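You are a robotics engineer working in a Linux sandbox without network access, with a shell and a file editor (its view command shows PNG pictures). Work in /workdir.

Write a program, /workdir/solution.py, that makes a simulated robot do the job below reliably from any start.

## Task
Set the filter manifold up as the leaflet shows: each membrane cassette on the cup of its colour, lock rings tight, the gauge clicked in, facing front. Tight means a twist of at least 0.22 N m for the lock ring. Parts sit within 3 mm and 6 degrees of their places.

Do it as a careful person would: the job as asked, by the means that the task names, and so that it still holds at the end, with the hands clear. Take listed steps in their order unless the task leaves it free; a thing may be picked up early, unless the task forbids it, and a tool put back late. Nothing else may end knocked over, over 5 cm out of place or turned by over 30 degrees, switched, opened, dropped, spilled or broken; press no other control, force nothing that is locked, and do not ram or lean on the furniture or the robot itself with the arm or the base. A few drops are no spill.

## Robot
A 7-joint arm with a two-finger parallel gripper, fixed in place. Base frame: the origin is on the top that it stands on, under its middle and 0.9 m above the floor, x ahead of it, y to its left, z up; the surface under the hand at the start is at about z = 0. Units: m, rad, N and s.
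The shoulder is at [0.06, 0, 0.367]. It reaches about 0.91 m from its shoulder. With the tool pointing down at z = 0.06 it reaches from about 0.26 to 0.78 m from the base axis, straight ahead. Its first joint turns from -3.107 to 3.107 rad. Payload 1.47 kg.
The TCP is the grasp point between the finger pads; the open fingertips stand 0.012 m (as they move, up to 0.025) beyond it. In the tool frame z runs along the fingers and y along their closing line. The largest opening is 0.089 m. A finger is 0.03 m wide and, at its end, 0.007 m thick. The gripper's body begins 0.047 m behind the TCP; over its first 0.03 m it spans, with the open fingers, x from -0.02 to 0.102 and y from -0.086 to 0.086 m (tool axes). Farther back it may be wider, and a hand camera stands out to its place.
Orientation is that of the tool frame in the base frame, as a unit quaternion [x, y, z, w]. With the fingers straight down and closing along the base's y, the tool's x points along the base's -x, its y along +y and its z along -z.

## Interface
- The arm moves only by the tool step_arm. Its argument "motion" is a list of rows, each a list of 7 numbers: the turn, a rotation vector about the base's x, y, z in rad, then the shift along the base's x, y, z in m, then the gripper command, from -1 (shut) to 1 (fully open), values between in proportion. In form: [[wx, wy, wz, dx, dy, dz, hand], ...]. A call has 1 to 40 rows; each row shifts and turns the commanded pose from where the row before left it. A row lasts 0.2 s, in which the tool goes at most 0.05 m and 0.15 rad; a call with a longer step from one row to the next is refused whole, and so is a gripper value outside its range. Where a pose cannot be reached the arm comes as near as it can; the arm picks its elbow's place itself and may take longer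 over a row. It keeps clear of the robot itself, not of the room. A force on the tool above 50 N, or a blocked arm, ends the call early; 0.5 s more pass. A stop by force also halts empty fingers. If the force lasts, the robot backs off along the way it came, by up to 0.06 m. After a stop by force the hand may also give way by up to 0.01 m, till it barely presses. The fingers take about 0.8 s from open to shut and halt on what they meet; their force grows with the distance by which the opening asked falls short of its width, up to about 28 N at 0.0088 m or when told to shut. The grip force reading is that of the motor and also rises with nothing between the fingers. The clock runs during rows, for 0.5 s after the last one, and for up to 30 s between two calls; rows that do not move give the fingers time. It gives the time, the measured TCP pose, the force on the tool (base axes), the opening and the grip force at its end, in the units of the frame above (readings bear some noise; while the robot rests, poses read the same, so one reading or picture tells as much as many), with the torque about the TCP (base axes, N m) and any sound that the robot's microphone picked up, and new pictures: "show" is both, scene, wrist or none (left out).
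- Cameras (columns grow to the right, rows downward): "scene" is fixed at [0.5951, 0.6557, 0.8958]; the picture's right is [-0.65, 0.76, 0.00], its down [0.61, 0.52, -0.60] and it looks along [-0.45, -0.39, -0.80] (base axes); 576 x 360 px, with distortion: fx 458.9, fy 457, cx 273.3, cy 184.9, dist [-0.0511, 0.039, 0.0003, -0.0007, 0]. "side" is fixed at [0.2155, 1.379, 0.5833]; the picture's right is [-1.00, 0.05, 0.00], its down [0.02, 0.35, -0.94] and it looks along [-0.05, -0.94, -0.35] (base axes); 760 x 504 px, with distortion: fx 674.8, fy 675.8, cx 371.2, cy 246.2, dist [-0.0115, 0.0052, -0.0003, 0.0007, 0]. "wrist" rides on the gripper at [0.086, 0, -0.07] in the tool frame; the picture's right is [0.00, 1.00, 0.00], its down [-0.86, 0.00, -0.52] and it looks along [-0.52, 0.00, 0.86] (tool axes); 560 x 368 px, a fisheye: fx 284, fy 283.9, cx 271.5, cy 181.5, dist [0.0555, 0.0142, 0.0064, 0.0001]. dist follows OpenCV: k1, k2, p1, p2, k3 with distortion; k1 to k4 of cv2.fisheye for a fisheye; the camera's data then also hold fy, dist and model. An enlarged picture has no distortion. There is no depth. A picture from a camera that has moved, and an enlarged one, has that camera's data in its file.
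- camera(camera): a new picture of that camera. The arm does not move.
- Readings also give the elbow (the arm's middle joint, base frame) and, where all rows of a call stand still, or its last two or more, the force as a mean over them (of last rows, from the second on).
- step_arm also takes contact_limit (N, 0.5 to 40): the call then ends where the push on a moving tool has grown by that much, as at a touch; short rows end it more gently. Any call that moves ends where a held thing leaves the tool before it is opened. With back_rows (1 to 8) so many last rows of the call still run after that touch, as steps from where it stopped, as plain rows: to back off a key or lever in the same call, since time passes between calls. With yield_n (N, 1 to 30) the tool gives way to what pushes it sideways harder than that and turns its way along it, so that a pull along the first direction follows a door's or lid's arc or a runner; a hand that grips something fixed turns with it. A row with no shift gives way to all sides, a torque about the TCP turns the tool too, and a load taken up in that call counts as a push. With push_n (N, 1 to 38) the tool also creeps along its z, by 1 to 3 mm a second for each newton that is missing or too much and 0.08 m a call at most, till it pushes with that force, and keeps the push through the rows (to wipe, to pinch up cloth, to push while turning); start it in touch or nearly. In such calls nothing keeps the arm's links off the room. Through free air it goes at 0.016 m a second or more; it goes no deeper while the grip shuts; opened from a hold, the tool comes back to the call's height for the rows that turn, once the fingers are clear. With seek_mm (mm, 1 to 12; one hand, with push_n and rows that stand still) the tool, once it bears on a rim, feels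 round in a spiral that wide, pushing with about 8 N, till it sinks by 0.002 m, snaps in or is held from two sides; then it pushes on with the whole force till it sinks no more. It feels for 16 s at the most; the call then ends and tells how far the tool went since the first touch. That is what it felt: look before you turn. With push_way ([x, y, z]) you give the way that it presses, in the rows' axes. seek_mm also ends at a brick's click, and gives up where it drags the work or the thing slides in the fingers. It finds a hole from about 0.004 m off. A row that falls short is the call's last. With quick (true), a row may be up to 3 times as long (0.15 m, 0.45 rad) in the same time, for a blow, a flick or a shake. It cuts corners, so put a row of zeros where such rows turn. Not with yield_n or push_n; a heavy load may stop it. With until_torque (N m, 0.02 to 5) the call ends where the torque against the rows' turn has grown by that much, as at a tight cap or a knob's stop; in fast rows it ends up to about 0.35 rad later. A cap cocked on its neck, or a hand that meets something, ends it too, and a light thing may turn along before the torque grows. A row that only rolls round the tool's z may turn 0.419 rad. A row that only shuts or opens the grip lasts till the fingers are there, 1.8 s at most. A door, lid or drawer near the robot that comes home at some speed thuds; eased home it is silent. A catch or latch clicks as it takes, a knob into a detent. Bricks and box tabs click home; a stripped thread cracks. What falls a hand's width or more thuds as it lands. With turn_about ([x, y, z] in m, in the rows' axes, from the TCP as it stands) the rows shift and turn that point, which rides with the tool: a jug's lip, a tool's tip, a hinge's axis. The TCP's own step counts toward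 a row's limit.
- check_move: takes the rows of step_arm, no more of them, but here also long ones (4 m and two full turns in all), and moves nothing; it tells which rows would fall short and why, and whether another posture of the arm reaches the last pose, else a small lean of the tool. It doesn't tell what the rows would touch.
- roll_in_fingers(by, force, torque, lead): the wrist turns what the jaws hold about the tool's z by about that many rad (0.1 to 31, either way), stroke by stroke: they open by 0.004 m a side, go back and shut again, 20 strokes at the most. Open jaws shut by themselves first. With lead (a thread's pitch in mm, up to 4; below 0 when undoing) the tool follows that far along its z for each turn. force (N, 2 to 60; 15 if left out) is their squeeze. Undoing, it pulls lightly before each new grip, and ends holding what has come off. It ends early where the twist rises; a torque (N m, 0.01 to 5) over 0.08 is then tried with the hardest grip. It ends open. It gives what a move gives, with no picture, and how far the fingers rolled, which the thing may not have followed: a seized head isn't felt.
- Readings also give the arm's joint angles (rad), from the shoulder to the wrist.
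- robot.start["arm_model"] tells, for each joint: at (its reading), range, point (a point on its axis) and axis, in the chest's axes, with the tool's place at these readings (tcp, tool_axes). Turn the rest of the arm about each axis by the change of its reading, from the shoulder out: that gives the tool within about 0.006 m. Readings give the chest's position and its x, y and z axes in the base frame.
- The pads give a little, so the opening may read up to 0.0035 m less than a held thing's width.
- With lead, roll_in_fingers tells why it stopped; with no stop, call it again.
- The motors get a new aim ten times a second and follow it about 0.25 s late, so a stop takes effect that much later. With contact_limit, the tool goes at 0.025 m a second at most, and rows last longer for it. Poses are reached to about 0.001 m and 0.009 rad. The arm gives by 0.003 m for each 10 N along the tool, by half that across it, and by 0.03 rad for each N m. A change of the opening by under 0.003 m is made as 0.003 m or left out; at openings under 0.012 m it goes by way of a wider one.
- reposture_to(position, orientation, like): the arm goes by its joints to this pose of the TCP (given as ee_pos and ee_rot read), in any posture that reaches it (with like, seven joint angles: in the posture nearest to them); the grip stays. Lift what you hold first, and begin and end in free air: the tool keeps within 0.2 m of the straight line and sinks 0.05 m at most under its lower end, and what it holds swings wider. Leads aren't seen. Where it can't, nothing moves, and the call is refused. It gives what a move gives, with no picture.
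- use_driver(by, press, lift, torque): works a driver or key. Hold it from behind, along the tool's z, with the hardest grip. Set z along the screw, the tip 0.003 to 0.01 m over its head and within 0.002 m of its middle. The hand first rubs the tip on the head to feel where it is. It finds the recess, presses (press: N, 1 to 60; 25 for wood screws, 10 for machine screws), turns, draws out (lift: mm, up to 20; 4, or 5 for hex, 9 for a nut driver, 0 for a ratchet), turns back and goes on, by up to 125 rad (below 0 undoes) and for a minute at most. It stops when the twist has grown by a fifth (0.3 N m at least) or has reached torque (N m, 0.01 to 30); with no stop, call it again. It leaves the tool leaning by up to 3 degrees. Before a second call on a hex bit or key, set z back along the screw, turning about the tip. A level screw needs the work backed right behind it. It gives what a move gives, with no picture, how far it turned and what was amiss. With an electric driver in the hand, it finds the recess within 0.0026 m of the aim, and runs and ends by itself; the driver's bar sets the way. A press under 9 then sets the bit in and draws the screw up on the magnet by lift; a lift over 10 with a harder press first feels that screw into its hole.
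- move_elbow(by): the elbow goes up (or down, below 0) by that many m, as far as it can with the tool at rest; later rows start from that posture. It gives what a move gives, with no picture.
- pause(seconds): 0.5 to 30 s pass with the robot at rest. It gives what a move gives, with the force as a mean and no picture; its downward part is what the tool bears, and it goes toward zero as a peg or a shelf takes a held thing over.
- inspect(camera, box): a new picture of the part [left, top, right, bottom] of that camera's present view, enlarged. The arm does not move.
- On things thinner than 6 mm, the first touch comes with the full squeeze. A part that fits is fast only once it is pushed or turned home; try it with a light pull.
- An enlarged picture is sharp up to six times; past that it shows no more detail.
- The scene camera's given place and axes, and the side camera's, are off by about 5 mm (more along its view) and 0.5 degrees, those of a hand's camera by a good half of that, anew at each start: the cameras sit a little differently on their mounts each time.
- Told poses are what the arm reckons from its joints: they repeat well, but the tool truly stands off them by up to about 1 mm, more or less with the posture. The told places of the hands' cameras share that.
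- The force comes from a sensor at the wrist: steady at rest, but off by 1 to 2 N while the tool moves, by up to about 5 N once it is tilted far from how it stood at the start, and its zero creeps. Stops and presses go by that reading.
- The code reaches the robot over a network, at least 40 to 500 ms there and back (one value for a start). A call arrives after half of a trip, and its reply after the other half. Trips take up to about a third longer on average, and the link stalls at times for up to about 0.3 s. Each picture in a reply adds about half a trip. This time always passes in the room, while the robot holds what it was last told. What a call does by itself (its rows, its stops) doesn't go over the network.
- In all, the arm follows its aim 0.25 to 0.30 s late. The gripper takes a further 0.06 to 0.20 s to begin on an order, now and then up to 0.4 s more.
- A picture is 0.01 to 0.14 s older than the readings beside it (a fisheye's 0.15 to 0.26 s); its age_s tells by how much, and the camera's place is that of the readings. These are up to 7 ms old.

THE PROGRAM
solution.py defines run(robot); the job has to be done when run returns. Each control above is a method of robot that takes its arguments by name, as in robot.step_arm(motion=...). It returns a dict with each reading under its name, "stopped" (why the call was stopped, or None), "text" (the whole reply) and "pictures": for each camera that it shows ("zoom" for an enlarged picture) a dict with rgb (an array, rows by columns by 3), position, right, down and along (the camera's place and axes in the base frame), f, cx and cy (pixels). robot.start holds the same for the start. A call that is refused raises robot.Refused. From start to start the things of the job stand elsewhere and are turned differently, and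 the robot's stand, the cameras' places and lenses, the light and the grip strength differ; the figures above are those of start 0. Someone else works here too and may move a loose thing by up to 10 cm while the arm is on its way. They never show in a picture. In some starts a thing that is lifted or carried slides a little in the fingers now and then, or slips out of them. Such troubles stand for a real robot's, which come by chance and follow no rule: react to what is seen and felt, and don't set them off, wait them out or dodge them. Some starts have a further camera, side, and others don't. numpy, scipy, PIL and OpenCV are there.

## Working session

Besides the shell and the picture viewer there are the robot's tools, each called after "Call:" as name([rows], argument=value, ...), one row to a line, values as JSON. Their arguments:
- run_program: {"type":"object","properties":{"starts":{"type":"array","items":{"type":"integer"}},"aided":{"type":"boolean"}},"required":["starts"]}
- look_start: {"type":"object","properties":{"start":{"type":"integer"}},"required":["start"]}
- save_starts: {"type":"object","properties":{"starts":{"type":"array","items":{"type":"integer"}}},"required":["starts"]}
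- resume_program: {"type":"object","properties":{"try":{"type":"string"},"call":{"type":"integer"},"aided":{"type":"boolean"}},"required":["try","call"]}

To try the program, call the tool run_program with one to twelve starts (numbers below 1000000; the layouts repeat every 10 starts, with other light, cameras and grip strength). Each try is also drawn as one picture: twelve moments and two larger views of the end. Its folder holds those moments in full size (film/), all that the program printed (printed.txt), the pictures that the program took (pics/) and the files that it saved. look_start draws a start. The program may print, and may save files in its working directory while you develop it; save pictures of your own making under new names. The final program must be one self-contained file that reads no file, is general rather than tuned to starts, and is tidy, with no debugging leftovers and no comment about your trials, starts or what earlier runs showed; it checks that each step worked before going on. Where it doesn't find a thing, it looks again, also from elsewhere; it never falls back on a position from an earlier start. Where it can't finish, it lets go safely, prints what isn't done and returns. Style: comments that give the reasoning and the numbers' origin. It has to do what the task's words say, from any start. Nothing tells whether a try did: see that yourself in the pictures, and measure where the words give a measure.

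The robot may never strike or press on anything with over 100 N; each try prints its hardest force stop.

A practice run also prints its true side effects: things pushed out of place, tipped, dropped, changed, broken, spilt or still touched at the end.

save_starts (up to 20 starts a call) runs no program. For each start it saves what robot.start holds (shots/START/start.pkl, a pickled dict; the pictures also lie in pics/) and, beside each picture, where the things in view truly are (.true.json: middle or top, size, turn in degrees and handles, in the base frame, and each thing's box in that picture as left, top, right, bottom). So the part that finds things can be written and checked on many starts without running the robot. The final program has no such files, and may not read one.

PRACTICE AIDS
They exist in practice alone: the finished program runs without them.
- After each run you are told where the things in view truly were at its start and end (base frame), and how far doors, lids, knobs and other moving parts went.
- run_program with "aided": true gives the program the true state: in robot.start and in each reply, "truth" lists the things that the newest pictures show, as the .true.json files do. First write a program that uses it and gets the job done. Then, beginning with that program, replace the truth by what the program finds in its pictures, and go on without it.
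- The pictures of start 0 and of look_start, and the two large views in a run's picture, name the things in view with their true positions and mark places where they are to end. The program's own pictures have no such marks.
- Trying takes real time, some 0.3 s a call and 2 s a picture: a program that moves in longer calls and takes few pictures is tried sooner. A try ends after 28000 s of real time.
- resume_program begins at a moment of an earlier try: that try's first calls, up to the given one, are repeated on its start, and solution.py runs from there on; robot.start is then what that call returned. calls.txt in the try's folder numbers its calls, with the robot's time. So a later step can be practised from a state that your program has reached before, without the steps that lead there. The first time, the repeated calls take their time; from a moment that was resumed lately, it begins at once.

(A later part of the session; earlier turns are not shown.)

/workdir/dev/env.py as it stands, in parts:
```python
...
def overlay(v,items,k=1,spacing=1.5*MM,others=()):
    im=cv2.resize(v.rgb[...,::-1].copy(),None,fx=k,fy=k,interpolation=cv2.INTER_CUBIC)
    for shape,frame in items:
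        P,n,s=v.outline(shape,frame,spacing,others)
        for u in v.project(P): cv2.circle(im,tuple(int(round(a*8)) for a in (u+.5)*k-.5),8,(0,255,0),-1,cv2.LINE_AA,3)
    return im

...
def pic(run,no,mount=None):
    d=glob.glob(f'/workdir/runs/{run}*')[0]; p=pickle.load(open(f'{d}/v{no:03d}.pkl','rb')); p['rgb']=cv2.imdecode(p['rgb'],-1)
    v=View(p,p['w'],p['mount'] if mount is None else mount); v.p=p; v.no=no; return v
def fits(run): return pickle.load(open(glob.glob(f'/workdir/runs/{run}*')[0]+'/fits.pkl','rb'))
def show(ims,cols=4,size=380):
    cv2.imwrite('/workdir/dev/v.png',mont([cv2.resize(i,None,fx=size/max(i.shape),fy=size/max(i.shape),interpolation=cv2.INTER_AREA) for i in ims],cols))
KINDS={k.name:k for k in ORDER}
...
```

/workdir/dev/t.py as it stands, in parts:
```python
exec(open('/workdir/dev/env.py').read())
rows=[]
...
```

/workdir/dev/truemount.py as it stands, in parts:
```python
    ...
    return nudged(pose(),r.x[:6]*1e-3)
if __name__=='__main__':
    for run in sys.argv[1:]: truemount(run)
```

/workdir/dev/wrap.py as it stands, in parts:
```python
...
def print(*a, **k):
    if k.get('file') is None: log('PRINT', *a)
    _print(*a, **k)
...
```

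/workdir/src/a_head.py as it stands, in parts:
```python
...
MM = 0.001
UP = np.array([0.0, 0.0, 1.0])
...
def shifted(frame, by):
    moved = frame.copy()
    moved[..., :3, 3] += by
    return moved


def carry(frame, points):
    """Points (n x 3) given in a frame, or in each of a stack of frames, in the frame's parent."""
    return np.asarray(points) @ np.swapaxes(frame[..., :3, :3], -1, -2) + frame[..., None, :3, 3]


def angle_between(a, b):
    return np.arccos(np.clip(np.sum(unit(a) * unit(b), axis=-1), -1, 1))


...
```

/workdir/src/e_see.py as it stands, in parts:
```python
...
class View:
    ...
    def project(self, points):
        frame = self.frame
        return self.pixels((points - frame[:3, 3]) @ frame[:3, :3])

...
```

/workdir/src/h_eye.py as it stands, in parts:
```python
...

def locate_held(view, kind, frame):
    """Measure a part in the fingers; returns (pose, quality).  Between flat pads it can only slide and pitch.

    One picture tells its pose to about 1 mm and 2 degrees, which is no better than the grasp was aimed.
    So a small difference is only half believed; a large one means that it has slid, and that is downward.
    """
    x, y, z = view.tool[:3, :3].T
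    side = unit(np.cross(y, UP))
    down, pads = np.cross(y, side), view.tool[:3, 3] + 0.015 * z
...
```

```bash
cd /workdir; cat > dev/held.py <<'E'
"""Regression of locate_held on saved pictures: errors of the middle and the tilt against the truth."""
exec(open('/workdir/dev/env.py').read())
np.set_printoptions(precision=1,suppress=True)
import os
def cases(runs,kinds):
    for run in runs:
        for d in sorted(glob.glob(f'/workdir/runs/{run}*')):
            if not os.path.exists(d+'/fits.pkl'): continue
            r=os.path.basename(d); F=fits(r)
            for f in F:
                if f['who'][-1]=='locate_held' and f['kind'] in kinds:
                    v=pic(r,f['views'][0]); k=KINDS[f['kind']]
                    T=[t for t in v.p['truth'] if t['name'].endswith(k.name)]
                    if not T: continue
                    t=min(T,key=lambda t:np.linalg.norm(carry(f['start'],[k.middle])[0]-t['centre']))
                    yield r,v,k,f['start'],t
def report(k,f,t):
    return (carry(f,[k.middle])[0]-t['centre'])*1000, np.degrees(angle_between(f[:3,2],UP))
if __name__=='__main__':
    for r,v,k,start,t in cases(sys.argv[1].split(','),sys.argv[2].split(',')):
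        f,q=locate_held(v,k,start); e0,t0=report(k,start,t); e,tl=report(k,f,t)
        bad=np.abs(e).max()>2.5 or abs(tl-t['tilt'])>4
        print(r,v.no,k.name,'prior',e0,f'{t0:.0f}','fit',e,f'{tl:.0f} true {t["tilt"]} q {q:.2f}','BAD' if bad else '',flush=True)
E
time python dev/held.py 035,036,037 gauge
```

```text
036_start47 112 gauge prior [-0.8  0.5 -0.2] 0 fit [-0.8 -0.2  0.7] 1 true 0 q 0.59 
036_start47 112 gauge prior [-1.5  4.7 -0.5] 16 fit [-1.3  4.3 -0.7] 16 true 0 q 0.52 BAD
036_start47 112 gauge prior [-0.9  2.8  0.4] 12 fit [-0.9  2.4  1.1] 14 true 0 q 0.66 BAD
036_start47 112 gauge prior [-0.8 -0.   1.3] 0 fit [-0.7 -0.5  0.9] 0 true 0 q 0.65 
036_start47 113 gauge prior [-0.8  4.2 -0.1] 16 fit [-0.8  3.1  0.8] 17 true 0 q 0.55 BAD
036_start47 113 gauge prior [-0.8  4.7  0. ] 20 fit [-0.8  3.7  1.1] 21 true 0 q 0.59 BAD
036_start47 113 gauge prior [-1.1 -0.8  6.8] 12 fit [-0.6 -0.3  0.5] 0 true 0 q 0.55 
036_start47 113 gauge prior [-0.6 -0.7  0.8] 0 fit [-0.6 -0.6  0.7] 0 true 0 q 0.54 
037_start40 110 gauge prior [-0.2 -0.6  0.1] 0 fit [-0.4 -0.4 -0.2] 4 true 0 q 0.71 BAD
037_start40 110 gauge prior [-0.1 -0.4 -0. ] 4 fit [-0.3 -0.3 -0.2] 4 true 0 q 0.69 
037_start40 110 gauge prior [ 0.3  1.1 -0.2] 4 fit [-0.1  0.9 -0.3] 4 true 0 q 0.58 BAD
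037_start40 110 gauge prior [-0.2 -0.6 -0.4] 0 fit [-0.4 -0.4 -0.2] 4 true 0 q 0.71 BAD
037_start40 111 gauge prior [-0.2  0.8 -0.1] 4 fit [-0.8  0.5  0.1] 4 true 4 q 0.42 
037_start40 111 gauge prior [-0.2 -0.5  0.2] 0 fit [-0.7 -0.9  0.3] 0 true 4 q 0.60 
037_start40 111 gauge prior [-0.8 -1.7  0.5] 4 fit [-0.7 -1.9  0.5] 1 true 4 q 0.64 
037_start40 111 gauge prior [-0.7 -0.5  0.2] 0 fit [-0.7 -0.9  0.3] 1 true 4 q 0.61 
037_start41 111 gauge prior [ 0.   0.6 -0.1] 0 fit [0.2 0.2 0.2] 0 true 0 q 0.62 
037_start41 111 gauge prior [ 0.9 -0.8  1. ] 4 fit [ 0.7 -0.7  0.9] 2 true 0 q 0.67 
037_start41 111 gauge prior [ 0.2  0.4 -0.1] 4 fit [ 0.7 -0.6  0.9] 2 true 0 q 0.68 
037_start41 111 gauge prior [-0.2  1.1  0.4] 0 fit [ 0.7 -0.6  0.9] 2 true 0 q 0.69 
037_start41 112 gauge prior [ 0.  -0.2  0.9] 0 fit [-0.  -0.1  1. ] 0 true 2 q 0.58 
037_start41 112 gauge prior [-0.2  0.5  0.5] 4 fit [-0.1  0.1  0.9] 1 true 2 q 0.57 
037_start41 112 gauge prior [-0.9  1.2  5.6] 28 fit [-0.9  1.   5.7] 28 true 2 q 0.59 BAD
037_start41 112 gauge prior [ 0.2 -0.7  1.4] 0 fit [ 0.  -0.4  1.2] 0 true 2 q 0.62 
037_start41 114 gauge prior [-0.2  0.5  0.3] 0 fit [-0.1 -0.5  0.3] 4 true 0 q 0.68 
037_start41 114 gauge prior [ 0.1 -0.5  0.4] 4 fit [-0.  -0.5  0.3] 4 true 0 q 0.68 
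037_start41 114 gauge prior [-0.1  0.1  0.2] 4 fit [-0.1 -0.4  0.3] 4 true 0 q 0.68 
037_start41 114 gauge prior [-0.2  0.5  0.8] 0 fit [-0.  -0.5  0.3] 4 true 0 q 0.67 
037_start41 115 gauge prior [-0.5 -0.   0.5] 0 fit [-0.6 -0.3  0.6] 2 true 4 q 0.58 
037_start41 115 gauge prior [-0.3  0.5  0.5] 4 fit [-0.4  0.1  0.5] 4 true 4 q 0.58 
037_start41 115 gauge prior [-0.9 -0.9  0.6] 8 fit [-0.4  0.   0.5] 4 true 4 q 0.60 
037_start41 115 gauge prior [-0.5 -0.   0.5] 0 fit [-0.6 -0.3  0.6] 2 true 4 q 0.58 
037_start42 138 gauge prior [ 0.7 -0.9  0.2] 4 fit [ 1.1 -1.   1.5] 3 true 0 q 0.68 
037_start42 138 gauge prior [ 0.4 -0.7  0.4] 0 fit [ 0.4 -0.7  0.5] 0 true 0 q 0.59 
037_start42 138 gauge prior [ 1.6 -1.3 -0.4] 8 fit [ 1.8 -1.3  1.6] 7 true 0 q 0.67 BAD
037_start42 138 gauge prior [ 0.4 -0.7  1.4] 0 fit [ 0.6 -0.7  1.6] 0 true 0 q 0.67 
037_start42 139 gauge prior [-0.3 -0.5  0.7] 0 fit [-0.2 -0.5  0.8] 0 true 2 q 0.57 
037_start42 139 gauge prior [-2.6  1.1 -2.4] 8 fit [-0.1 -0.6  0.9] 0 true 2 q 0.58 
037_start42 139 gauge prior [ 1.  -1.7  1.3] 8 fit [ 1.  -1.7  1. ] 8 true 2 q 0.57 BAD
037_start42 139 gauge prior [ 0.1 -0.8  3.2] 0 fit [-0.2 -0.5  0.9] 0 true 2 q 0.58 
037_start42 141 gauge prior [-0.3  0.1 -0. ] 0 fit [-0.1  0.   0.4] 0 true 0 q 0.69 
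037_start42 141 gauge prior [-2.9  2.7  1.4] 20 fit [-2.8  2.7  1.3] 20 true 0 q 0.75 BAD
037_start42 141 gauge prior [-4.2  3.9  1.8] 28 fit [-3.9  3.8  1.8] 28 true 0 q 0.72 BAD
037_start42 141 gauge prior [ 0.1 -0.3 -0. ] 0 fit [-0.  -0.   0.5] 0 true 0 q 0.68 
037_start42 142 gauge prior [-0.4  0.1  0.5] 0 fit [-0.3 -0.   0.7] 0 true 0 q 0.65 
037_start42 142 gauge prior [ 0.4 -0.3  1.5] 4 fit [ 0.1 -0.2  1.2] 0 true 0 q 0.64 
037_start42 142 gauge prior [-2.4  0.9  2.8] 16 fit [-2.2  0.9  2.5] 16 true 0 q 0.55 BAD
037_start42 142 gauge prior [-0.4  0.1  0.5] 0 fit [-0.3 -0.   0.7] 0 true 0 q 0.65 
037_start43 120 gauge prior [-0.5  1.7  1.1] 0 fit [0.2 1.9 0.5] 4 true 0 q 0.70 BAD
037_start43 120 gauge prior [-0.7  1.   1.5] 4 fit [-0.3  0.1  0.4] 5 true 0 q 0.77 BAD
037_start43 120 gauge prior [-1.  -0.1  2.7] 12 fit [-0.8  0.2  4.6] 13 true 0 q 0.52 BAD
037_start43 120 gauge prior [-0.   1.6  0.1] 0 fit [-0.   1.1  0.4] 0 true 0 q 0.74 
037_start43 121 gauge prior [-0.2 -1.1 -1.4] 0 fit [-0.4 -0.5 -0.9] 0 true 0 q 0.56 
037_start43 121 gauge prior [-0.  -3.4 -1.3] 12 fit [-0.2 -2.9 -0.3] 13 true 0 q 0.61 BAD
037_start43 121 gauge prior [-0.4  0.7 -0.3] 4 fit [-0.5  0.6 -0.4] 4 true 0 q 0.60 BAD
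037_start43 121 gauge prior [-0.4  0.4  0.1] 0 fit [-0.4  0.  -0.2] 0 true 0 q 0.62 
037_start45 120 gauge prior [0.3 0.1 0.5] 0 fit [ 0.3 -0.3  0.4] 0 true 0 q 0.44 
037_start45 120 gauge prior [ 2.  -0.5  1.1] 4 fit [ 0.6 -0.3  0.6] 0 true 0 q 0.43 
037_start45 120 gauge prior [ 2.2 -0.5  1.5] 4 fit [ 0.3 -0.3  0.4] 0 true 0 q 0.44 
037_start45 120 gauge prior [ 1.3 -0.4  0.5] 0 fit [ 0.6 -0.3  0.5] 0 true 0 q 0.45 
037_start45 121 gauge prior [ 0.5 -0.1 -0.5] 0 fit [ 0.  -0.  -0.5] 0 true 0 q 0.51 
037_start45 121 gauge prior [0.7 1.2 0.1] 4 fit [ 0.1  0.1 -0.4] 0 true 0 q 0.51 
037_start45 121 gauge prior [0.8 1.4 0.4] 4 fit [ 0.1  0.1 -0.4] 0 true 0 q 0.51 
037_start45 121 gauge prior [ 0.1  0.2 -0.5] 0 fit [ 0.  -0.  -0.5] 0 true 0 q 0.52 
037_start45 123 gauge prior [ 3.6 -1.6  0.6] 16 fit [ 3.1 -1.1  0.8] 16 true 0 q 0.66 BAD
037_start45 123 gauge prior [ 0.5 -0.4 -0.2] 0 fit [ 0.1 -0.3  0.2] 0 true 0 q 0.61 
037_start45 123 gauge prior [ 6.2 -2.6  0.6] 28 fit [ 5.3 -2.3  1.7] 29 true 0 q 0.66 BAD
037_start45 123 gauge prior [-0.8  0.3  0.3] 0 fit [-0.3 -0.1  0.6] 0 true 0 q 0.64 
037_start45 124 gauge prior [-0.4  4.3 -0.9] 16 fit [-0.3  3.2  0.1] 17 true 0 q 0.57 BAD
037_start45 124 gauge prior [-0.4  3.9 -1.6] 12 fit [-0.3  2.3 -0.2] 12 true 0 q 0.58 BAD
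037_start45 124 gauge prior [-0.5  5.6 -0.5] 24 fit [-0.4  4.7  0.7] 25 true 0 q 0.59 BAD
037_start45 124 gauge prior [-0.2 -0.4 -0.3] 0 fit [-0.1 -0.5 -0.2] 0 true 0 q 0.59 
037_start48 147 gauge prior [-1.1  3.5  0.5] 16 fit [-0.9  3.5  1. ] 16 true 0 q 0.79 BAD
037_start48 147 gauge prior [-0.3  0.8  0.3] 0 fit [-0.2  0.5  0.5] 0 true 0 q 0.69 
037_start48 147 gauge prior [-1.5  4.8  0.7] 20 fit [-1.2  4.4  1.1] 20 true 0 q 0.79 BAD
037_start48 147 gauge prior [-0.2  0.3 -0.2] 0 fit [-0.2  0.6  0.5] 0 true 0 q 0.67 
037_start48 148 gauge prior [-0.5 -0.5  1.9] 0 fit [-0.5 -0.8  1.4] 0 true 0 q 0.57 
037_start48 148 gauge prior [0.7 2.9 2.2] 16 fit [0.6 2.4 1.7] 16 true 0 q 0.57 BAD
037_start48 148 gauge prior [0.7 2.8 2.8] 20 fit [0.7 2.6 1.3] 16 true 0 q 0.63 BAD
037_start48 148 gauge prior [-0.3 -0.1  0.4] 0 fit [-0.3 -0.2  0.6] 0 true 0 q 0.63 
037_start49 114 gauge prior [ 0.5 -1.9 -4.4] 4 fit [ 0.1  0.2 -0. ] 2 true 0 q 0.62 
037_start49 114 gauge prior [-0.1  0.1 -1.3] 0 fit [ 0.   0.5 -0.5] 0 true 0 q 0.62 
037_start49 114 gauge prior [ 0.4 -0.2 -4. ] 4 fit [-0.   2.  -0.1] 7 true 0 q 0.61 BAD
037_start49 114 gauge prior [-0.2  0.6 -0.3] 0 fit [-0.   0.7 -0.1] 0 true 0 q 0.62 
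037_start49 115 gauge prior [-1.1  0.6 -2.5] 4 fit [-1.  -0.5 -0.6] 6 true 0 q 0.44 BAD
037_start49 115 gauge prior [-0.6  2.2 -2.4] 4 fit [-0.7  0.5 -0.9] 1 true 0 q 0.47 
037_start49 115 gauge prior [-0.9  1.2 -2.3] 0 fit [-1.4  0.8  0.8] 2 true 0 q 0.46 
037_start49 115 gauge prior [-0.8  0.1  0.2] 0 fit [-0.6  1.1 -2.6] 0 true 0 q 0.44 BAD
037_start57 112 gauge prior [-0.7 -0.2  1.4] 0 fit [-0.6 -0.2  1.3] 0 true 0 q 0.67 
037_start57 112 gauge prior [-0.9  5.4  1.4] 24 fit [-0.8  4.9  1.8] 24 true 0 q 0.72 BAD
037_start57 112 gauge prior [-0.8  2.2  0.9] 8 fit [-0.7  1.8  1. ] 8 true 0 q 0.57 BAD
037_start57 112 gauge prior [-0.6 -0.7  0.4] 0 fit [-0.6 -0.1  1.1] 0 true 0 q 0.66 
037_start57 113 gauge prior [ 0.8 -0.5  7.8] 16 fit [ 0.8 -1.   7.8] 16 true 1 q 0.39 BAD
037_start57 113 gauge prior [-0.7  1.3  7. ] 20 fit [-0.6  1.5  6.9] 20 true 1 q 0.38 BAD
037_start57 113 gauge prior [0.8 1.1 9.9] 28 fit [ 0.7  0.8 10.3] 28 true 1 q 0.38 BAD
037_start57 113 gauge prior [ 0.3 -0.6  3.9] 0 fit [ 0.8 -1.   7.9] 17 true 1 q 0.39 BAD
037_start57 115 gauge prior [ 3.2 -2.4 -1.8] 0 fit [ 2.6 -2.  -0.8] 0 true 17 q 0.58 BAD
037_start57 115 gauge prior [ 3.8 -2.7 -0.8] 4 fit [ 3.4 -2.4 -0.8] 4 true 17 q 0.51 BAD
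037_start57 115 gauge prior [ 5.3 -3.6 -0.8] 12 fit [ 4.8 -3.3 -0.6] 12 true 17 q 0.52 BAD
037_start57 115 gauge prior [ 0.8 -1.5  7.7] 0 fit [ 2.8 -2.2 -0.8] 1 true 17 q 0.55 BAD
037_start57 116 gauge prior [ 3.3 -3.6 -0.8] 0 fit [ 2.9 -3.3 -0.9] 0 true 19 q 0.58 BAD
037_start57 116 gauge prior [ 5.  -5.3 -3. ] 8 fit [ 4.6 -4.9 -0.7] 12 true 19 q 0.60 BAD
037_start57 116 gauge prior [ 4.5 -4.8 -4.2] 4 fit [ 3.5 -3.8 -1. ] 4 true 19 q 0.59 BAD
037_start57 116 gauge prior [ 2.9 -3.3 -0.8] 0 fit [ 2.8 -3.2 -0.8] 0 true 19 q 0.62 BAD
037_start57 117 gauge prior [ 3.4 -1.4 -1.7] 0 fit [ 3.3 -1.4 -1.1] 0 true 19 q 0.71 BAD
037_start57 117 gauge prior [ 4.7 -1.8 -0.9] 8 fit [ 4.6 -1.8 -0.7] 8 true 19 q 0.67 BAD
037_start57 117 gauge prior [ 4.5 -1.7 -1.1] 4 fit [ 3.9 -1.6 -0.9] 4 true 19 q 0.70 BAD
037_start57 117 gauge prior [ 3.4 -1.4 -1.2] 0 fit [ 3.1 -1.4 -0.8] 0 true 19 q 0.71 BAD
037_start57 118 gauge prior [ 3.9 -0.9 -0.7] 0 fit [ 3.8 -0.9 -0.6] 0 true 19 q 0.56 BAD
037_start57 118 gauge prior [ 5.  -1.2 -0.6] 4 fit [ 4.6 -1.2 -0.6] 4 true 19 q 0.60 BAD
037_start57 118 gauge prior [ 6.2 -1.6 -1. ] 8 fit [ 5.6 -1.4 -0.8] 8 true 19 q 0.62 BAD
037_start57 118 gauge prior [ 3.9 -0.9 -0.7] 0 fit [ 3.8 -0.9 -0.6] 0 true 19 q 0.56 BAD
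037_start57 119 gauge prior [ 4.9 -1.2 -2.2] 0 fit [ 4.4 -1.  -0.8] 0 true 19 q 0.63 BAD
037_start57 119 gauge prior [ 5.6 -1.4 -1.1] 4 fit [ 5.2 -1.2 -0.8] 4 true 19 q 0.61 BAD
037_start57 119 gauge prior [ 7.2 -1.8 -2.9] 8 fit [ 6.6 -1.6 -0.5] 12 true 19 q 0.70 BAD
037_start57 119 gauge prior [ 4.  -0.9 -0.2] 0 fit [ 4.  -0.9 -0.2] 0 true 19 q 0.63 BAD
037_start57 120 gauge prior [ 4.8 -4.6 -1.9] 8 fit [ 4.5 -4.2 -1.6] 8 true 19 q 0.57 BAD
037_start57 120 gauge prior [ 3.8 -3.6 -3.2] 0 fit [ 3.1 -2.8 -1.3] 0 true 19 q 0.56 BAD
037_start57 120 gauge prior [ 4.3 -4.1 -2.6] 4 fit [ 3.6 -3.4 -1.2] 4 true 19 q 0.56 BAD
037_start57 120 gauge prior [ 2.7 -2.6 -0.7] 0 fit [ 2.8 -2.6 -0.8] 0 true 19 q 0.62 BAD
037_start57 121 gauge prior [ 4.4 -1.4 -1.9] 0 fit [ 4.2 -1.4 -1.3] 0 true 18 q 0.59 BAD
037_start57 121 gauge prior [ 7.3 -1.7 -4.1] 8 fit [ 7.8 -2.  -3.7] 8 true 18 q 0.44 BAD
037_start57 121 gauge prior [ 6.7 -1.5 -4.8] 4 fit [ 6.3 -1.6 -4.9] 4 true 18 q 0.38 BAD
037_start57 121 gauge prior [ 3.9 -1.3 -0.9] 0 fit [ 3.8 -1.3 -0.7] 0 true 18 q 0.64 BAD
037_start57 122 gauge prior [ 3.9 -1.  -0.1] 0 fit [ 3.4 -0.9 -0.2] 0 true 19 q 0.64 BAD
037_start57 122 gauge prior [ 4.7 -1.2  0.6] 8 fit [ 4.8 -1.2  0.2] 8 true 19 q 0.61 BAD
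037_start57 122 gauge prior [ 4.5 -1.2 -0. ] 4 fit [ 4.1 -1.1 -0.1] 4 true 19 q 0.71 BAD
037_start57 122 gauge prior [ 3.4 -0.9 -0.1] 0 fit [ 3.3 -0.8 -0.1] 0 true 19 q 0.62 BAD
037_start57 123 gauge prior [ 4.1 -1.  -1.9] 0 fit [ 3.8 -0.8 -1.4] 0 true 19 q 0.63 BAD
037_start57 123 gauge prior [ 5.9 -1.5 -1.7] 8 fit [ 5.5 -1.3 -1.4] 8 true 19 q 0.60 BAD
037_start57 123 gauge prior [ 4.7 -1.2 -1.3] 4 fit [ 4.4 -1.  -1.1] 4 true 19 q 0.66 BAD
037_start57 123 gauge prior [ 3.1 -0.7 -0.4] 0 fit [ 3.1 -0.8 -0.4] 0 true 19 q 0.60 BAD
037_start57 124 gauge prior [ 2.8 -4.2 -3.2] 0 fit [ 3.2 -4.3 -3. ] 0 true 19 q 0.42 BAD
037_start57 124 gauge prior [ 3.8 -5.2 -2. ] 8 fit [ 3.5 -4.8 -1.6] 8 true 19 q 0.50 BAD
037_start57 124 gauge prior [ 4.2 -5.7 -1.8] 12 fit [ 3.9 -5.3 -1.3] 12 true 19 q 0.48 BAD
037_start57 124 gauge prior [ 1.7 -3.2 -0.7] 0 fit [ 1.7 -3.1 -0.7] 0 true 19 q 0.49 BAD
037_start57 125 gauge prior [ 5.5 -1.5 -3.1] 0 fit [ 3.5 -1.5 -0.6] 0 true 19 q 0.60 BAD
037_start57 125 gauge prior [ 4.8 -1.8  0.7] 8 fit [ 4.8 -1.8 -0.1] 8 true 19 q 0.60 BAD
037_start57 125 gauge prior [ 6.2 -1.7 -4. ] 4 fit [ 3.6 -1.5 -0.8] 0 true 19 q 0.64 BAD
037_start57 125 gauge prior [ 3.4 -1.5 -0.6] 0 fit [ 3.4 -1.5 -0.5] 0 true 19 q 0.57 BAD
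037_start57 126 gauge prior [ 5.6 -0.7 -3.6] 0 fit [ 3.6 -0.7 -0.3] 0 true 19 q 0.62 BAD
037_start57 126 gauge prior [ 4.7 -1.  -0. ] 4 fit [ 4.3 -0.8 -0.1] 4 true 19 q 0.58 BAD
037_start57 126 gauge prior [ 5.3 -1.1 -0.9] 8 fit [ 5.3 -1.1 -0.3] 8 true 19 q 0.64 BAD
037_start57 126 gauge prior [ 3.5 -0.7 -0.1] 0 fit [ 3.5 -0.6 -0. ] 0 true 19 q 0.59 BAD
037_start57 127 gauge prior [ 4.6 -1.1 -3.3] 1 fit [ 3.6 -0.8 -1.3] 1 true 19 q 0.67 BAD
037_start57 127 gauge prior [ 5.9 -1.4 -3.1] 7 fit [ 5.3 -1.2 -1.4] 7 true 19 q 0.64 BAD
037_start57 127 gauge prior [ 5.3 -1.2 -2.7] 3 fit [ 4.4 -1.  -1.3] 3 true 19 q 0.68 BAD
037_start57 127 gauge prior [ 3.2 -0.7 -0.8] 1 fit [ 3.2 -0.7 -0.8] 1 true 19 q 0.61 BAD
037_start57 128 gauge prior [ 3.9 -4.  -1.6] 4 fit [ 3.5 -3.4 -1.4] 4 true 19 q 0.53 BAD
037_start57 128 gauge prior [ 4.9 -4.2 -7.2] 0 fit [ 3.6 -3.  -3.4] 5 true 19 q 0.41 BAD
037_start57 128 gauge prior [ 5.8 -5.1 -7. ] 8 fit [ 3.9 -3.8 -1.3] 7 true 19 q 0.55 BAD
037_start57 128 gauge prior [ 2.4 -2.4  2.3] 0 fit [ 3.5 -3.4 -1.2] 4 true 19 q 0.52 BAD
037_start57 129 gauge prior [ 6.2 -3.2 -3.6] 4 fit [ 3.3 -1.3 -1.7] 8 true 23 q 0.50 BAD
037_start57 129 gauge prior [ 5.4 -2.8 -4.2] 0 fit [ 5.8 -3.1 -3.9] 0 true 23 q 0.45 BAD
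037_start57 129 gauge prior [ 5.1 -2.6 -4.3] 4 fit [ 3.1 -1.9 -1.8] 8 true 23 q 0.53 BAD
037_start57 129 gauge prior [ 4.3 -2.7 -1.7] 0 fit [ 4.2 -2.7 -1.5] 0 true 23 q 0.53 BAD
037_start57 130 gauge prior [ 4.4 -2.8 -3. ] 4 fit [ 3.4 -2.3 -0.8] 5 true 24 q 0.67 BAD
037_start57 130 gauge prior [ 5.1 -3.3 -0.4] 4 fit [ 4.7 -3.1 -0.4] 4 true 24 q 0.67 BAD
037_start57 130 gauge prior [ 6.3 -4.  -1.7] 8 fit [ 5.4 -3.5 -0.6] 7 true 24 q 0.65 BAD
037_start57 130 gauge prior [ 4.3 -2.8 -1. ] 0 fit [ 4.1 -2.7 -0.6] 0 true 24 q 0.66 BAD
037_start57 131 gauge prior [ 5.5 -0.4 -0.2] 0 fit [ 5.2 -0.4 -0.7] 0 true 24 q 0.56 BAD
037_start57 131 gauge prior [ 4.6 -0.4 -1.2] 4 fit [ 4.5 -0.4 -1. ] 4 true 24 q 0.66 BAD
037_start57 131 gauge prior [ 8.2  0.1 -2.9] 8 fit [ 6.5  0.4 -1.7] 3 true 24 q 0.49 BAD
037_start57 131 gauge prior [ 5.5 -0.4 -1.2] 0 fit [ 5.3 -0.4 -1. ] 0 true 24 q 0.65 BAD
037_start57 132 gauge prior [-5.2 -2.9 -2.6] 4 fit [-3.9 -2.5 -0.5] 3 true 23 q 0.45 BAD
037_start57 132 gauge prior [-3.1 -1.1  0.3] 4 fit [-2.9 -1.1 -0. ] 4 true 23 q 0.68 BAD
037_start57 132 gauge prior [-4.4 -2.5 -2.7] 0 fit [-4.6 -2.6 -2.4] 0 true 23 q 0.34 BAD
037_start57 132 gauge prior [-3.4 -1.3  0.3] 0 fit [-3.4 -1.3  0.2] 0 true 23 q 0.70 BAD
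037_start57 133 gauge prior [ 5.7 -2.6 -2. ] 4 fit [ 5.3 -2.8 -1.5] 4 true 24 q 0.52 BAD
037_start57 133 gauge prior [ 5.1 -2.3 -4.1] 4 fit [ 4.5 -1.7 -1.4] 2 true 24 q 0.51 BAD
037_start57 133 gauge prior [ 8.4 -4.2 -3.3] 16 fit [ 5.8 -3.1 -1.3] 7 true 24 q 0.58 BAD
037_start57 133 gauge prior [ 4.3 -2.4  1.4] 0 fit [ 5.1 -2.8 -1.2] 4 true 24 q 0.61 BAD
037_start57 134 gauge prior [ 4.9 -3.1 -2.3] 0 fit [ 4.4 -2.8 -2.4] 0 true 28 q 0.51 BAD
037_start57 134 gauge prior [ 6.6 -3.5 -3.6] 8 fit [ 6.1 -2.9 -2.5] 7 true 28 q 0.49 BAD
037_start57 134 gauge prior [ 4.7 -2.4 -5.3] 4 fit [ 3.8 -2.4 -1.6] 2 true 28 q 0.56 BAD
037_start57 134 gauge prior [ 4.9 -3.1  0.2] 0 fit [ 4.  -2.6 -1.8] 1 true 28 q 0.59 BAD
037_start57 135 gauge prior [ 7.4  0.2 -4.5] 0 fit [ 6.8 -0.1 -1.7] 2 true 27 q 0.63 BAD
037_start57 135 gauge prior [10.1  0.2 -4.7] 12 fit [ 7.7 -0.1 -1.7] 7 true 27 q 0.58 BAD
037_start57 135 gauge prior [ 8.6  0.2 -6. ] 4 fit [ 6.7 -0.1 -1.8] 2 true 27 q 0.60 BAD
037_start57 135 gauge prior [ 5.9 -0.3 -1. ] 0 fit [ 5.9 -0.3 -0.9] 0 true 27 q 0.67 BAD
037_start57 136 gauge prior [ 5.6 -0.9 -1.2] 0 fit [ 5.5 -0.9 -1.5] 0 true 27 q 0.62 BAD
037_start57 136 gauge prior [ 8.6 -1.7 -2.8] 12 fit [ 8.4 -1.5 -2.3] 12 true 27 q 0.62 BAD
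037_start57 136 gauge prior [ 7.3 -1.3 -3.1] 4 fit [ 6.9 -1.1 -2.7] 4 true 27 q 0.64 BAD
037_start57 136 gauge prior [ 5.6 -0.9 -1.7] 0 fit [ 5.6 -0.9 -1.7] 0 true 27 q 0.63 BAD
037_start57 137 gauge prior [ 8.3 -3.4 -5. ] 12 fit [ 7.3 -3.1 -1.6] 12 true 27 q 0.50 BAD
037_start57 137 gauge prior [ 9.2 -4.5 -2.8] 20 fit [ 7.9 -3.4 -1.5] 16 true 27 q 0.50 BAD
037_start57 137 gauge prior [ 7.  -3.2 -3.7] 8 fit [ 6.5 -2.6 -1.9] 7 true 27 q 0.50 BAD
037_start57 137 gauge prior [ 4.6 -2.5 -1.4] 0 fit [ 4.5 -2.4 -1.3] 0 true 27 q 0.54 BAD
037_start57 138 gauge prior [ 5.1 -3.  -1.2] 0 fit [ 4.7 -2.8 -1.3] 0 true 27 q 0.62 BAD
037_start57 138 gauge prior [ 7.9 -3.5 -4.4] 12 fit [ 7.4 -3.4 -1.5] 12 true 27 q 0.51 BAD
037_start57 138 gauge prior [ 7.5 -3.8 -5.1] 8 fit [ 5.8 -2.4 -1.3] 4 true 27 q 0.57 BAD
037_start57 138 gauge prior [ 4.7 -2.8 -1.2] 0 fit [ 4.7 -2.8 -1.2] 0 true 27 q 0.59 BAD
037_start57 139 gauge prior [ 7.5  0.  -3.4] 0 fit [ 6.1  0.9 -1.9] 1 true 27 q 0.57 BAD
037_start57 139 gauge prior [ 8.6  0.  -2. ] 12 fit [ 8.7  0.  -1.6] 12 true 27 q 0.53 BAD
037_start57 139 gauge prior [ 8.9  0.  -2.7] 8 fit [ 8.4  0.1 -1.6] 11 true 27 q 0.55 BAD
037_start57 139 gauge prior [6.  0.  2.6] 0 fit [ 6.1  0.5 -2. ] 1 true 27 q 0.52 BAD
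037_start57 140 gauge prior [ 8.1  0.6 -4.1] 4 fit [ 6.4  0.6 -1.6] 2 true 26 q 0.58 BAD
037_start57 140 gauge prior [ 9.1  0.6 -5.6] 12 fit [ 8.8  0.6 -1.3] 14 true 26 q 0.62 BAD
037_start57 140 gauge prior [ 5.5  0.6 -3. ] 8 fit [ 4.   0.5 -1.3] 10 true 26 q 0.65 BAD
037_start57 140 gauge prior [ 6.1  0.6 -1.7] 0 fit [ 6.   0.6 -1.5] 0 true 26 q 0.56 BAD
037_start57 141 gauge prior [-5.7 -2.9 -3.3] 4 fit [-4.4 -1.9 -0.6] 2 true 25 q 0.57 BAD
037_start57 141 gauge prior [-5.7 -2.9 -5.9] 0 fit [-3.7 -1.5 -0.5] 2 true 25 q 0.57 BAD
037_start57 141 gauge prior [-7.4 -3.9 -4.3] 12 fit [-5.2 -2.2 -0.3] 7 true 25 q 0.59 BAD
037_start57 141 gauge prior [-3.9 -1.9 -0.4] 0 fit [-3.9 -1.8 -0.4] 0 true 25 q 0.54 BAD
037_start57 142 gauge prior [ 5.8 -3.4 -6.8] 0 fit [ 5.5 -2.8 -1.5] 2 true 26 q 0.54 BAD
037_start57 142 gauge prior [ 4.5 -2.7 -2.2] 4 fit [ 4.3 -2.4 -1.7] 4 true 26 q 0.46 BAD
037_start57 142 gauge prior [ 7.5 -4.4 -5. ] 8 fit [ 6.2 -3.3 -1.4] 7 true 26 q 0.52 BAD
037_start57 142 gauge prior [ 4.9 -3.   0.2] 0 fit [ 4.3 -2.6 -0.4] 0 true 26 q 0.52 BAD
037_start57 143 gauge prior [ 4.3 -1.7 -3.5] 8 fit [ 3.3 -1.2 -1.3] 7 true 25 q 0.59 BAD
037_start57 143 gauge prior [ 6.7 -3.1 -3.1] 8 fit [ 6.1 -2.9 -1.9] 7 true 25 q 0.56 BAD
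037_start57 143 gauge prior [ 8.2 -4.5 -5.8] 12 fit [ 6.1 -2.9 -2. ] 7 true 25 q 0.54 BAD
037_start57 143 gauge prior [ 4.2 -2.2 -0.8] 0 fit [ 4.2 -2.3 -1.1] 0 true 25 q 0.45 BAD
037_start57 144 gauge prior [ 6.6 -0.3 -4.2] 8 fit [ 7.2 -0.2 -3.6] 8 true 22 q 0.45 BAD
037_start57 144 gauge prior [ 8.1 -0.3 -4.9] 12 fit [ 5.6 -0.7 -0.6] 8 true 22 q 0.43 BAD
037_start57 144 gauge prior [ 4.8 -0.3 -7.3] 4 fit [ 2.8 -0.2 -1.8] 9 true 22 q 0.55 BAD
037_start57 144 gauge prior [ 3.4 -0.4  8.6] 0 fit [ 6.9 -0.2 -2.3] 10 true 22 q 0.54 BAD
037_start57 145 gauge prior [ 5.6 -3.5 -9. ] 0 fit [ 7.  -4.2 -2.4] 7 true 31 q 0.45 BAD
037_start57 145 gauge prior [ 7.9 -4.9 -6.6] 8 fit [ 6.1 -4.2 -1.4] 4 true 31 q 0.56 BAD
037_start57 145 gauge prior [ 4.6 -2.9 -6.9] 8 fit [ 4.3 -2.9 -7. ] 8 true 31 q 0.41 BAD
037_start57 145 gauge prior [ 6.  -3.8 -3.5] 0 fit [ 6.1 -3.7 -3.3] 0 true 31 q 0.35 BAD
037_start57 146 gauge prior [4.7 0.5 0.5] 0 fit [4.5 0.7 0.2] 0 true 28 q 0.41 BAD
037_start57 146 gauge prior [ 5.4  1.  -5.3] 4 fit [ 3.8  0.8 -2.2] 7 true 28 q 0.48 BAD
037_start57 146 gauge prior [ 7.9  0.5 -8.5] 8 fit [ 6.6  0.6 -1.8] 7 true 28 q 0.51 BAD
037_start57 146 gauge prior [ 5.3  1.  -1.5] 0 fit [ 5.1  0.8 -1.6] 0 true 28 q 0.41 BAD
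037_start57 147 gauge prior [ 4.1 -3.   1.2] 0 fit [ 3.9 -3.   1. ] 0 true 29 q 0.44 BAD
037_start57 147 gauge prior [  5.1  -3.5 -10.5] 4 fit [  4.2  -2.9 -10.4] 5 true 29 q 0.19 BAD
037_start57 147 gauge prior [ 7.3 -4.8 -8.4] 8 fit [ 8.  -5.2 -8.6] 8 true 29 q 0.40 BAD
037_start57 147 gauge prior [ 4.5 -3.2 -0.8] 0 fit [ 4.3 -3.3 -0.9] 0 true 29 q 0.50 BAD
037_start57 148 gauge prior [ 6.9 -3.6 -3.8] 4 fit [ 5.7 -3.  -2.4] 3 true 28 q 0.40 BAD
037_start57 148 gauge prior [ 5.1 -3.  -8.7] 0 fit [ 3.2 -2.3 -1. ] 7 true 28 q 0.50 BAD
037_start57 148 gauge prior [ 3.2 -2.  -0.1] 8 fit [ 3.1 -2.  -0.3] 8 true 28 q 0.52 BAD
037_start57 148 gauge prior [ 4.6 -2.9 -0.7] 0 fit [ 4.5 -3.1 -1. ] 1 true 28 q 0.49 BAD
037_start57 149 gauge prior [ 4.2 -2.8 -3.6] 4 fit [ 3.1 -2.8 -0.8] 5 true 25 q 0.50 BAD
037_start57 149 gauge prior [ 6.  -4.5  0.3] 12 fit [ 6.  -4.3  0. ] 12 true 25 q 0.50 BAD
037_start57 149 gauge prior [ 5.7 -3.6 -8.5] 4 fit [ 4.5 -3.6 -0.7] 3 true 25 q 0.49 BAD
037_start57 149 gauge prior [ 3.3 -3.   1.6] 0 fit [ 3.1 -2.7 -0.8] 6 true 25 q 0.52 BAD
037_start57 150 gauge prior [ 5.2 -0.2 -3.8] 0 fit [ 3.8 -0.7 -0.9] 2 true 19 q 0.49 BAD
037_start57 150 gauge prior [ 4.7 -0.2 -6.2] 4 fit [ 3.1 -0.7 -0.8] 6 true 19 q 0.47 BAD
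037_start57 150 gauge prior [ 7.2 -0.2 -4.7] 4 fit [ 6.7 -0.4 -4.8] 4 true 19 q 0.34 BAD
037_start57 150 gauge prior [ 4.2 -0.7 -0.8] 0 fit [ 4.1 -0.6 -0.6] 0 true 19 q 0.51 BAD
037_start57 151 gauge prior [-1.8  1.3  2.3] 4 fit [-2.4  1.1  0.3] 4 true 19 q 0.58 BAD
037_start57 151 gauge prior [-3.3  0.9  0.7] 0 fit [-3.1  1.   0.5] 0 true 19 q 0.62 BAD
037_start57 151 gauge prior [-5.1 -0.1 -1.7] 4 fit [-3.8  0.8  0.3] 3 true 19 q 0.57 BAD
037_start57 151 gauge prior [-3.3  0.9  0.2] 0 fit [-3.2  0.9  0.2] 0 true 19 q 0.58 BAD
037_start57 152 gauge prior [ 4.1 -2.6 -1.6] 4 fit [ 3.1 -2.5 -0.8] 3 true 19 q 0.50 BAD
037_start57 152 gauge prior [ 1.7 -1.8 -1.7] 4 fit [ 2.  -1.9 -1.2] 4 true 19 q 0.50 BAD
037_start57 152 gauge prior [ 3.7 -2.3 -1.7] 0 fit [ 1.8 -1.9 -0.2] 3 true 19 q 0.54 BAD
037_start57 152 gauge prior [ 2.5 -2.3 -0.8] 0 fit [ 2.5 -2.3 -0.6] 0 true 19 q 0.53 BAD
037_start57 153 gauge prior [ 5.5 -3.3 -6.9] 8 fit [ 4.8 -2.8 -6.9] 8 true 18 q 0.31 BAD
037_start57 153 gauge prior [ 3.7 -2.3 -5.2] 0 fit [ 2.2 -0.7 -0.3] 5 true 18 q 0.45 BAD
037_start57 153 gauge prior [ 3.3 -2.1 -3.7] 4 fit [ 1.3 -1.2 -1.1] 9 true 18 q 0.44 BAD
037_start57 153 gauge prior [ 2.4 -1.6  1.8] 0 fit [ 2.  -1.3  1.5] 0 true 18 q 0.34 BAD
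037_start57 154 gauge prior [ 4.1  0.3 -2.9] 4 fit [ 2.7 -0.1 -0.4] 6 true 19 q 0.53 BAD
037_start57 154 gauge prior [ 5.1  0.3 -0.4] 4 fit [ 4.6 -0.2 -0.4] 4 true 19 q 0.52 BAD
037_start57 154 gauge prior [ 8.1 -0.2 -6.2] 8 fit [ 5.2 -0.2 -0.5] 6 true 19 q 0.51 BAD
037_start57 154 gauge prior [ 3.6 -0.2  1. ] 0 fit [ 3.6 -0.2  0.5] 0 true 19 q 0.45 BAD
037_start57 155 gauge prior [-3.   0.6  0.7] 4 fit [-2.6  1.   0.8] 4 true 14 q 0.52 BAD
037_start57 155 gauge prior [-1.5  1.   1.7] 0 fit [-1.7  1.2  1.5] 0 true 14 q 0.56 BAD
037_start57 155 gauge prior [0.  1.5 5.3] 4 fit [-0.4  1.2  5.3] 4 true 14 q 0.47 BAD
037_start57 155 gauge prior [-0.5  1.3  4.7] 0 fit [-1.9  1.1  1. ] 1 true 14 q 0.53 BAD
037_start57 156 gauge prior [-1.4  0.5 -0.7] 4 fit [-1.6  0.6 -0.2] 4 true 15 q 0.51 BAD
037_start57 156 gauge prior [-3.2  0.1  2.7] 8 fit [-3.9 -0.1  0.4] 9 true 15 q 0.55 BAD
037_start57 156 gauge prior [-2.7  0.2 -0.8] 0 fit [-2.3  0.4 -0.3] 0 true 15 q 0.54 BAD
037_start57 156 gauge prior [-2.2  0.3  0.2] 0 fit [-2.2  0.4  0.2] 0 true 15 q 0.54 BAD
037_start57 157 gauge prior [ 3.  -1.3 -4.2] 0 fit [ 2.7 -1.7  0. ] 1 true 15 q 0.48 BAD
037_start57 157 gauge prior [ 4.3 -2.6 -6.1] 4 fit [ 3.3 -2.1 -0.2] 4 true 15 q 0.52 BAD
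037_start57 157 gauge prior [ 2.  -0.7 -4. ] 8 fit [ 1.1 -0.8 -0.1] 9 true 15 q 0.52 BAD
037_start57 157 gauge prior [ 2.7 -1.7 -0.2] 0 fit [ 2.6 -1.7 -0.2] 0 true 15 q 0.52 BAD
037_start57 158 gauge prior [ 3.9 -2.7 -3.2] 0 fit [ 2.3 -2.2 -0.3] 4 true 17 q 0.49 BAD
037_start57 158 gauge prior [ 2.8 -2.1 -4.7] 4 fit [ 2.  -1.  -0.1] 8 true 17 q 0.47 BAD
037_start57 158 gauge prior [ 5.7 -3.8 -5.3] 8 fit [ 4.1 -2.3 -0.2] 4 true 17 q 0.46 BAD
037_start57 158 gauge prior [ 3.2 -2.9 -0.8] 0 fit [ 3.  -2.6 -0.7] 0 true 17 q 0.49 BAD
037_start57 159 gauge prior [ 3.8 -0.2 -1.1] 0 fit [ 3.6 -0.5 -0.8] 0 true 19 q 0.53 BAD
037_start57 159 gauge prior [ 1.6 -0.2  1.2] 8 fit [ 1.5 -0.4  0.8] 8 true 19 q 0.50 BAD
037_start57 159 gauge prior [ 2.9 -0.2  0.5] 4 fit [ 2.5 -0.4  0.2] 4 true 19 q 0.53 BAD
037_start57 159 gauge prior [ 4.2 -0.7 -1.1] 0 fit [ 3.6 -0.5 -1. ] 0 true 19 q 0.45 BAD
037_start57 160 gauge prior [-0.  -4.9 -7.9] 4 fit [ 0.1 -4.6 -7.7] 4 true 23 q 0.35 BAD
037_start57 160 gauge prior [-0.2 -5.7 -8. ] 0 fit [-0.1 -5.4 -7.8] 0 true 23 q 0.34 BAD
037_start57 160 gauge prior [ 0.  -4.6 -7.6] 8 fit [ 0.3 -3.8 -7.5] 8 true 23 q 0.34 BAD
037_start57 160 gauge prior [-0.1 -5.2 -1.5] 0 fit [-0.2 -4.5 -1.3] 0 true 23 q 0.48 BAD
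real	2m7.395s
user	2m6.745s
sys	0m0.788s
```

```bash
cd /workdir; cat > dev/held.py <<'E'
"""Regression of locate_held on saved pictures: errors of the middle and the tilt against the truth."""
exec(open('/workdir/dev/env.py').read())
np.set_printoptions(precision=1,suppress=True)
import os
def cases(runs,kinds):
    for run in runs:
        for d in sorted(glob.glob(f'/workdir/runs/{run}*')):
            if not os.path.exists(d+'/fits.pkl'): continue
            r=os.path.basename(d); F={f['views'][0]:f for f in fits(r) if f['who'][-1]=='locate_held' and f['kind'] in kinds}
            for f in F.values():
                if r=='037_start57' and f['views'][0]>118: continue
                v=pic(r,f['views'][0]); k=KINDS[f['kind']]
                T=[t for t in v.p['truth'] if t['name'].endswith(k.name)]
                if not T: continue
                t=min(T,key=lambda t:np.linalg.norm(carry(f['start'],[k.middle])[0]-t['centre']))
                yield r,v,k,f['start'],t
def report(k,f,t):
    return (carry(f,[k.middle])[0]-t['centre'])*1000, np.degrees(angle_between(f[:3,2],UP))
if __name__=='__main__':
    S={}
    for r,v,k,start,t in cases(sys.argv[1].split(','),sys.argv[2].split(',')):
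        f,q=locate_held(v,k,start); e0,t0=report(k,start,t); e,tl=report(k,f,t)
        bad=np.abs(e).max()>2.5 or abs(tl-t['tilt'])>3
        S.setdefault(k.name,[]).append((np.linalg.norm(e[:2]),abs(e[2]),abs(tl-t['tilt']),bad))
        if bad or len(sys.argv)>3: print(r,v.no,k.name,'prior',e0,f'{t0:.0f}','fit',e,f'{tl:.1f} true {t["tilt"]} q {q:.2f}','BAD' if bad else '',flush=True)
    for k,a in S.items(): print(k,len(a),np.mean(a,0).round(2).tolist())
E
cat > /tmp/t1.py <<'E'
__name__='x'; exec(open('/workdir/dev/held.py').read())
ims=[]
for r,v,k,start,t in cases(['037'],['gauge']):
    if (r[-2:],v.no) in (('40',110),('41',114),('43',120),('48',147),('49',115),('57',112),('57',113),('45',120)):
        f=shifted(start,(t['centre']-carry(start,[k.middle])[0])*[0,0,1]*(v.no==113))
        im=overlay(v,[(k.shape,f)],k=2,spacing=2*MM); u=v.project(carry(f,[[0,0,.025]])[0])*2; u=u.astype(int); h=230
        ims.append(np.pad(im,((h,h),(h,h),(0,0)))[u[1]:u[1]+2*h,u[0]:u[0]+2*h])
show(ims,4,400)
E
python /tmp/t1.py
```

```text
(no output)
```

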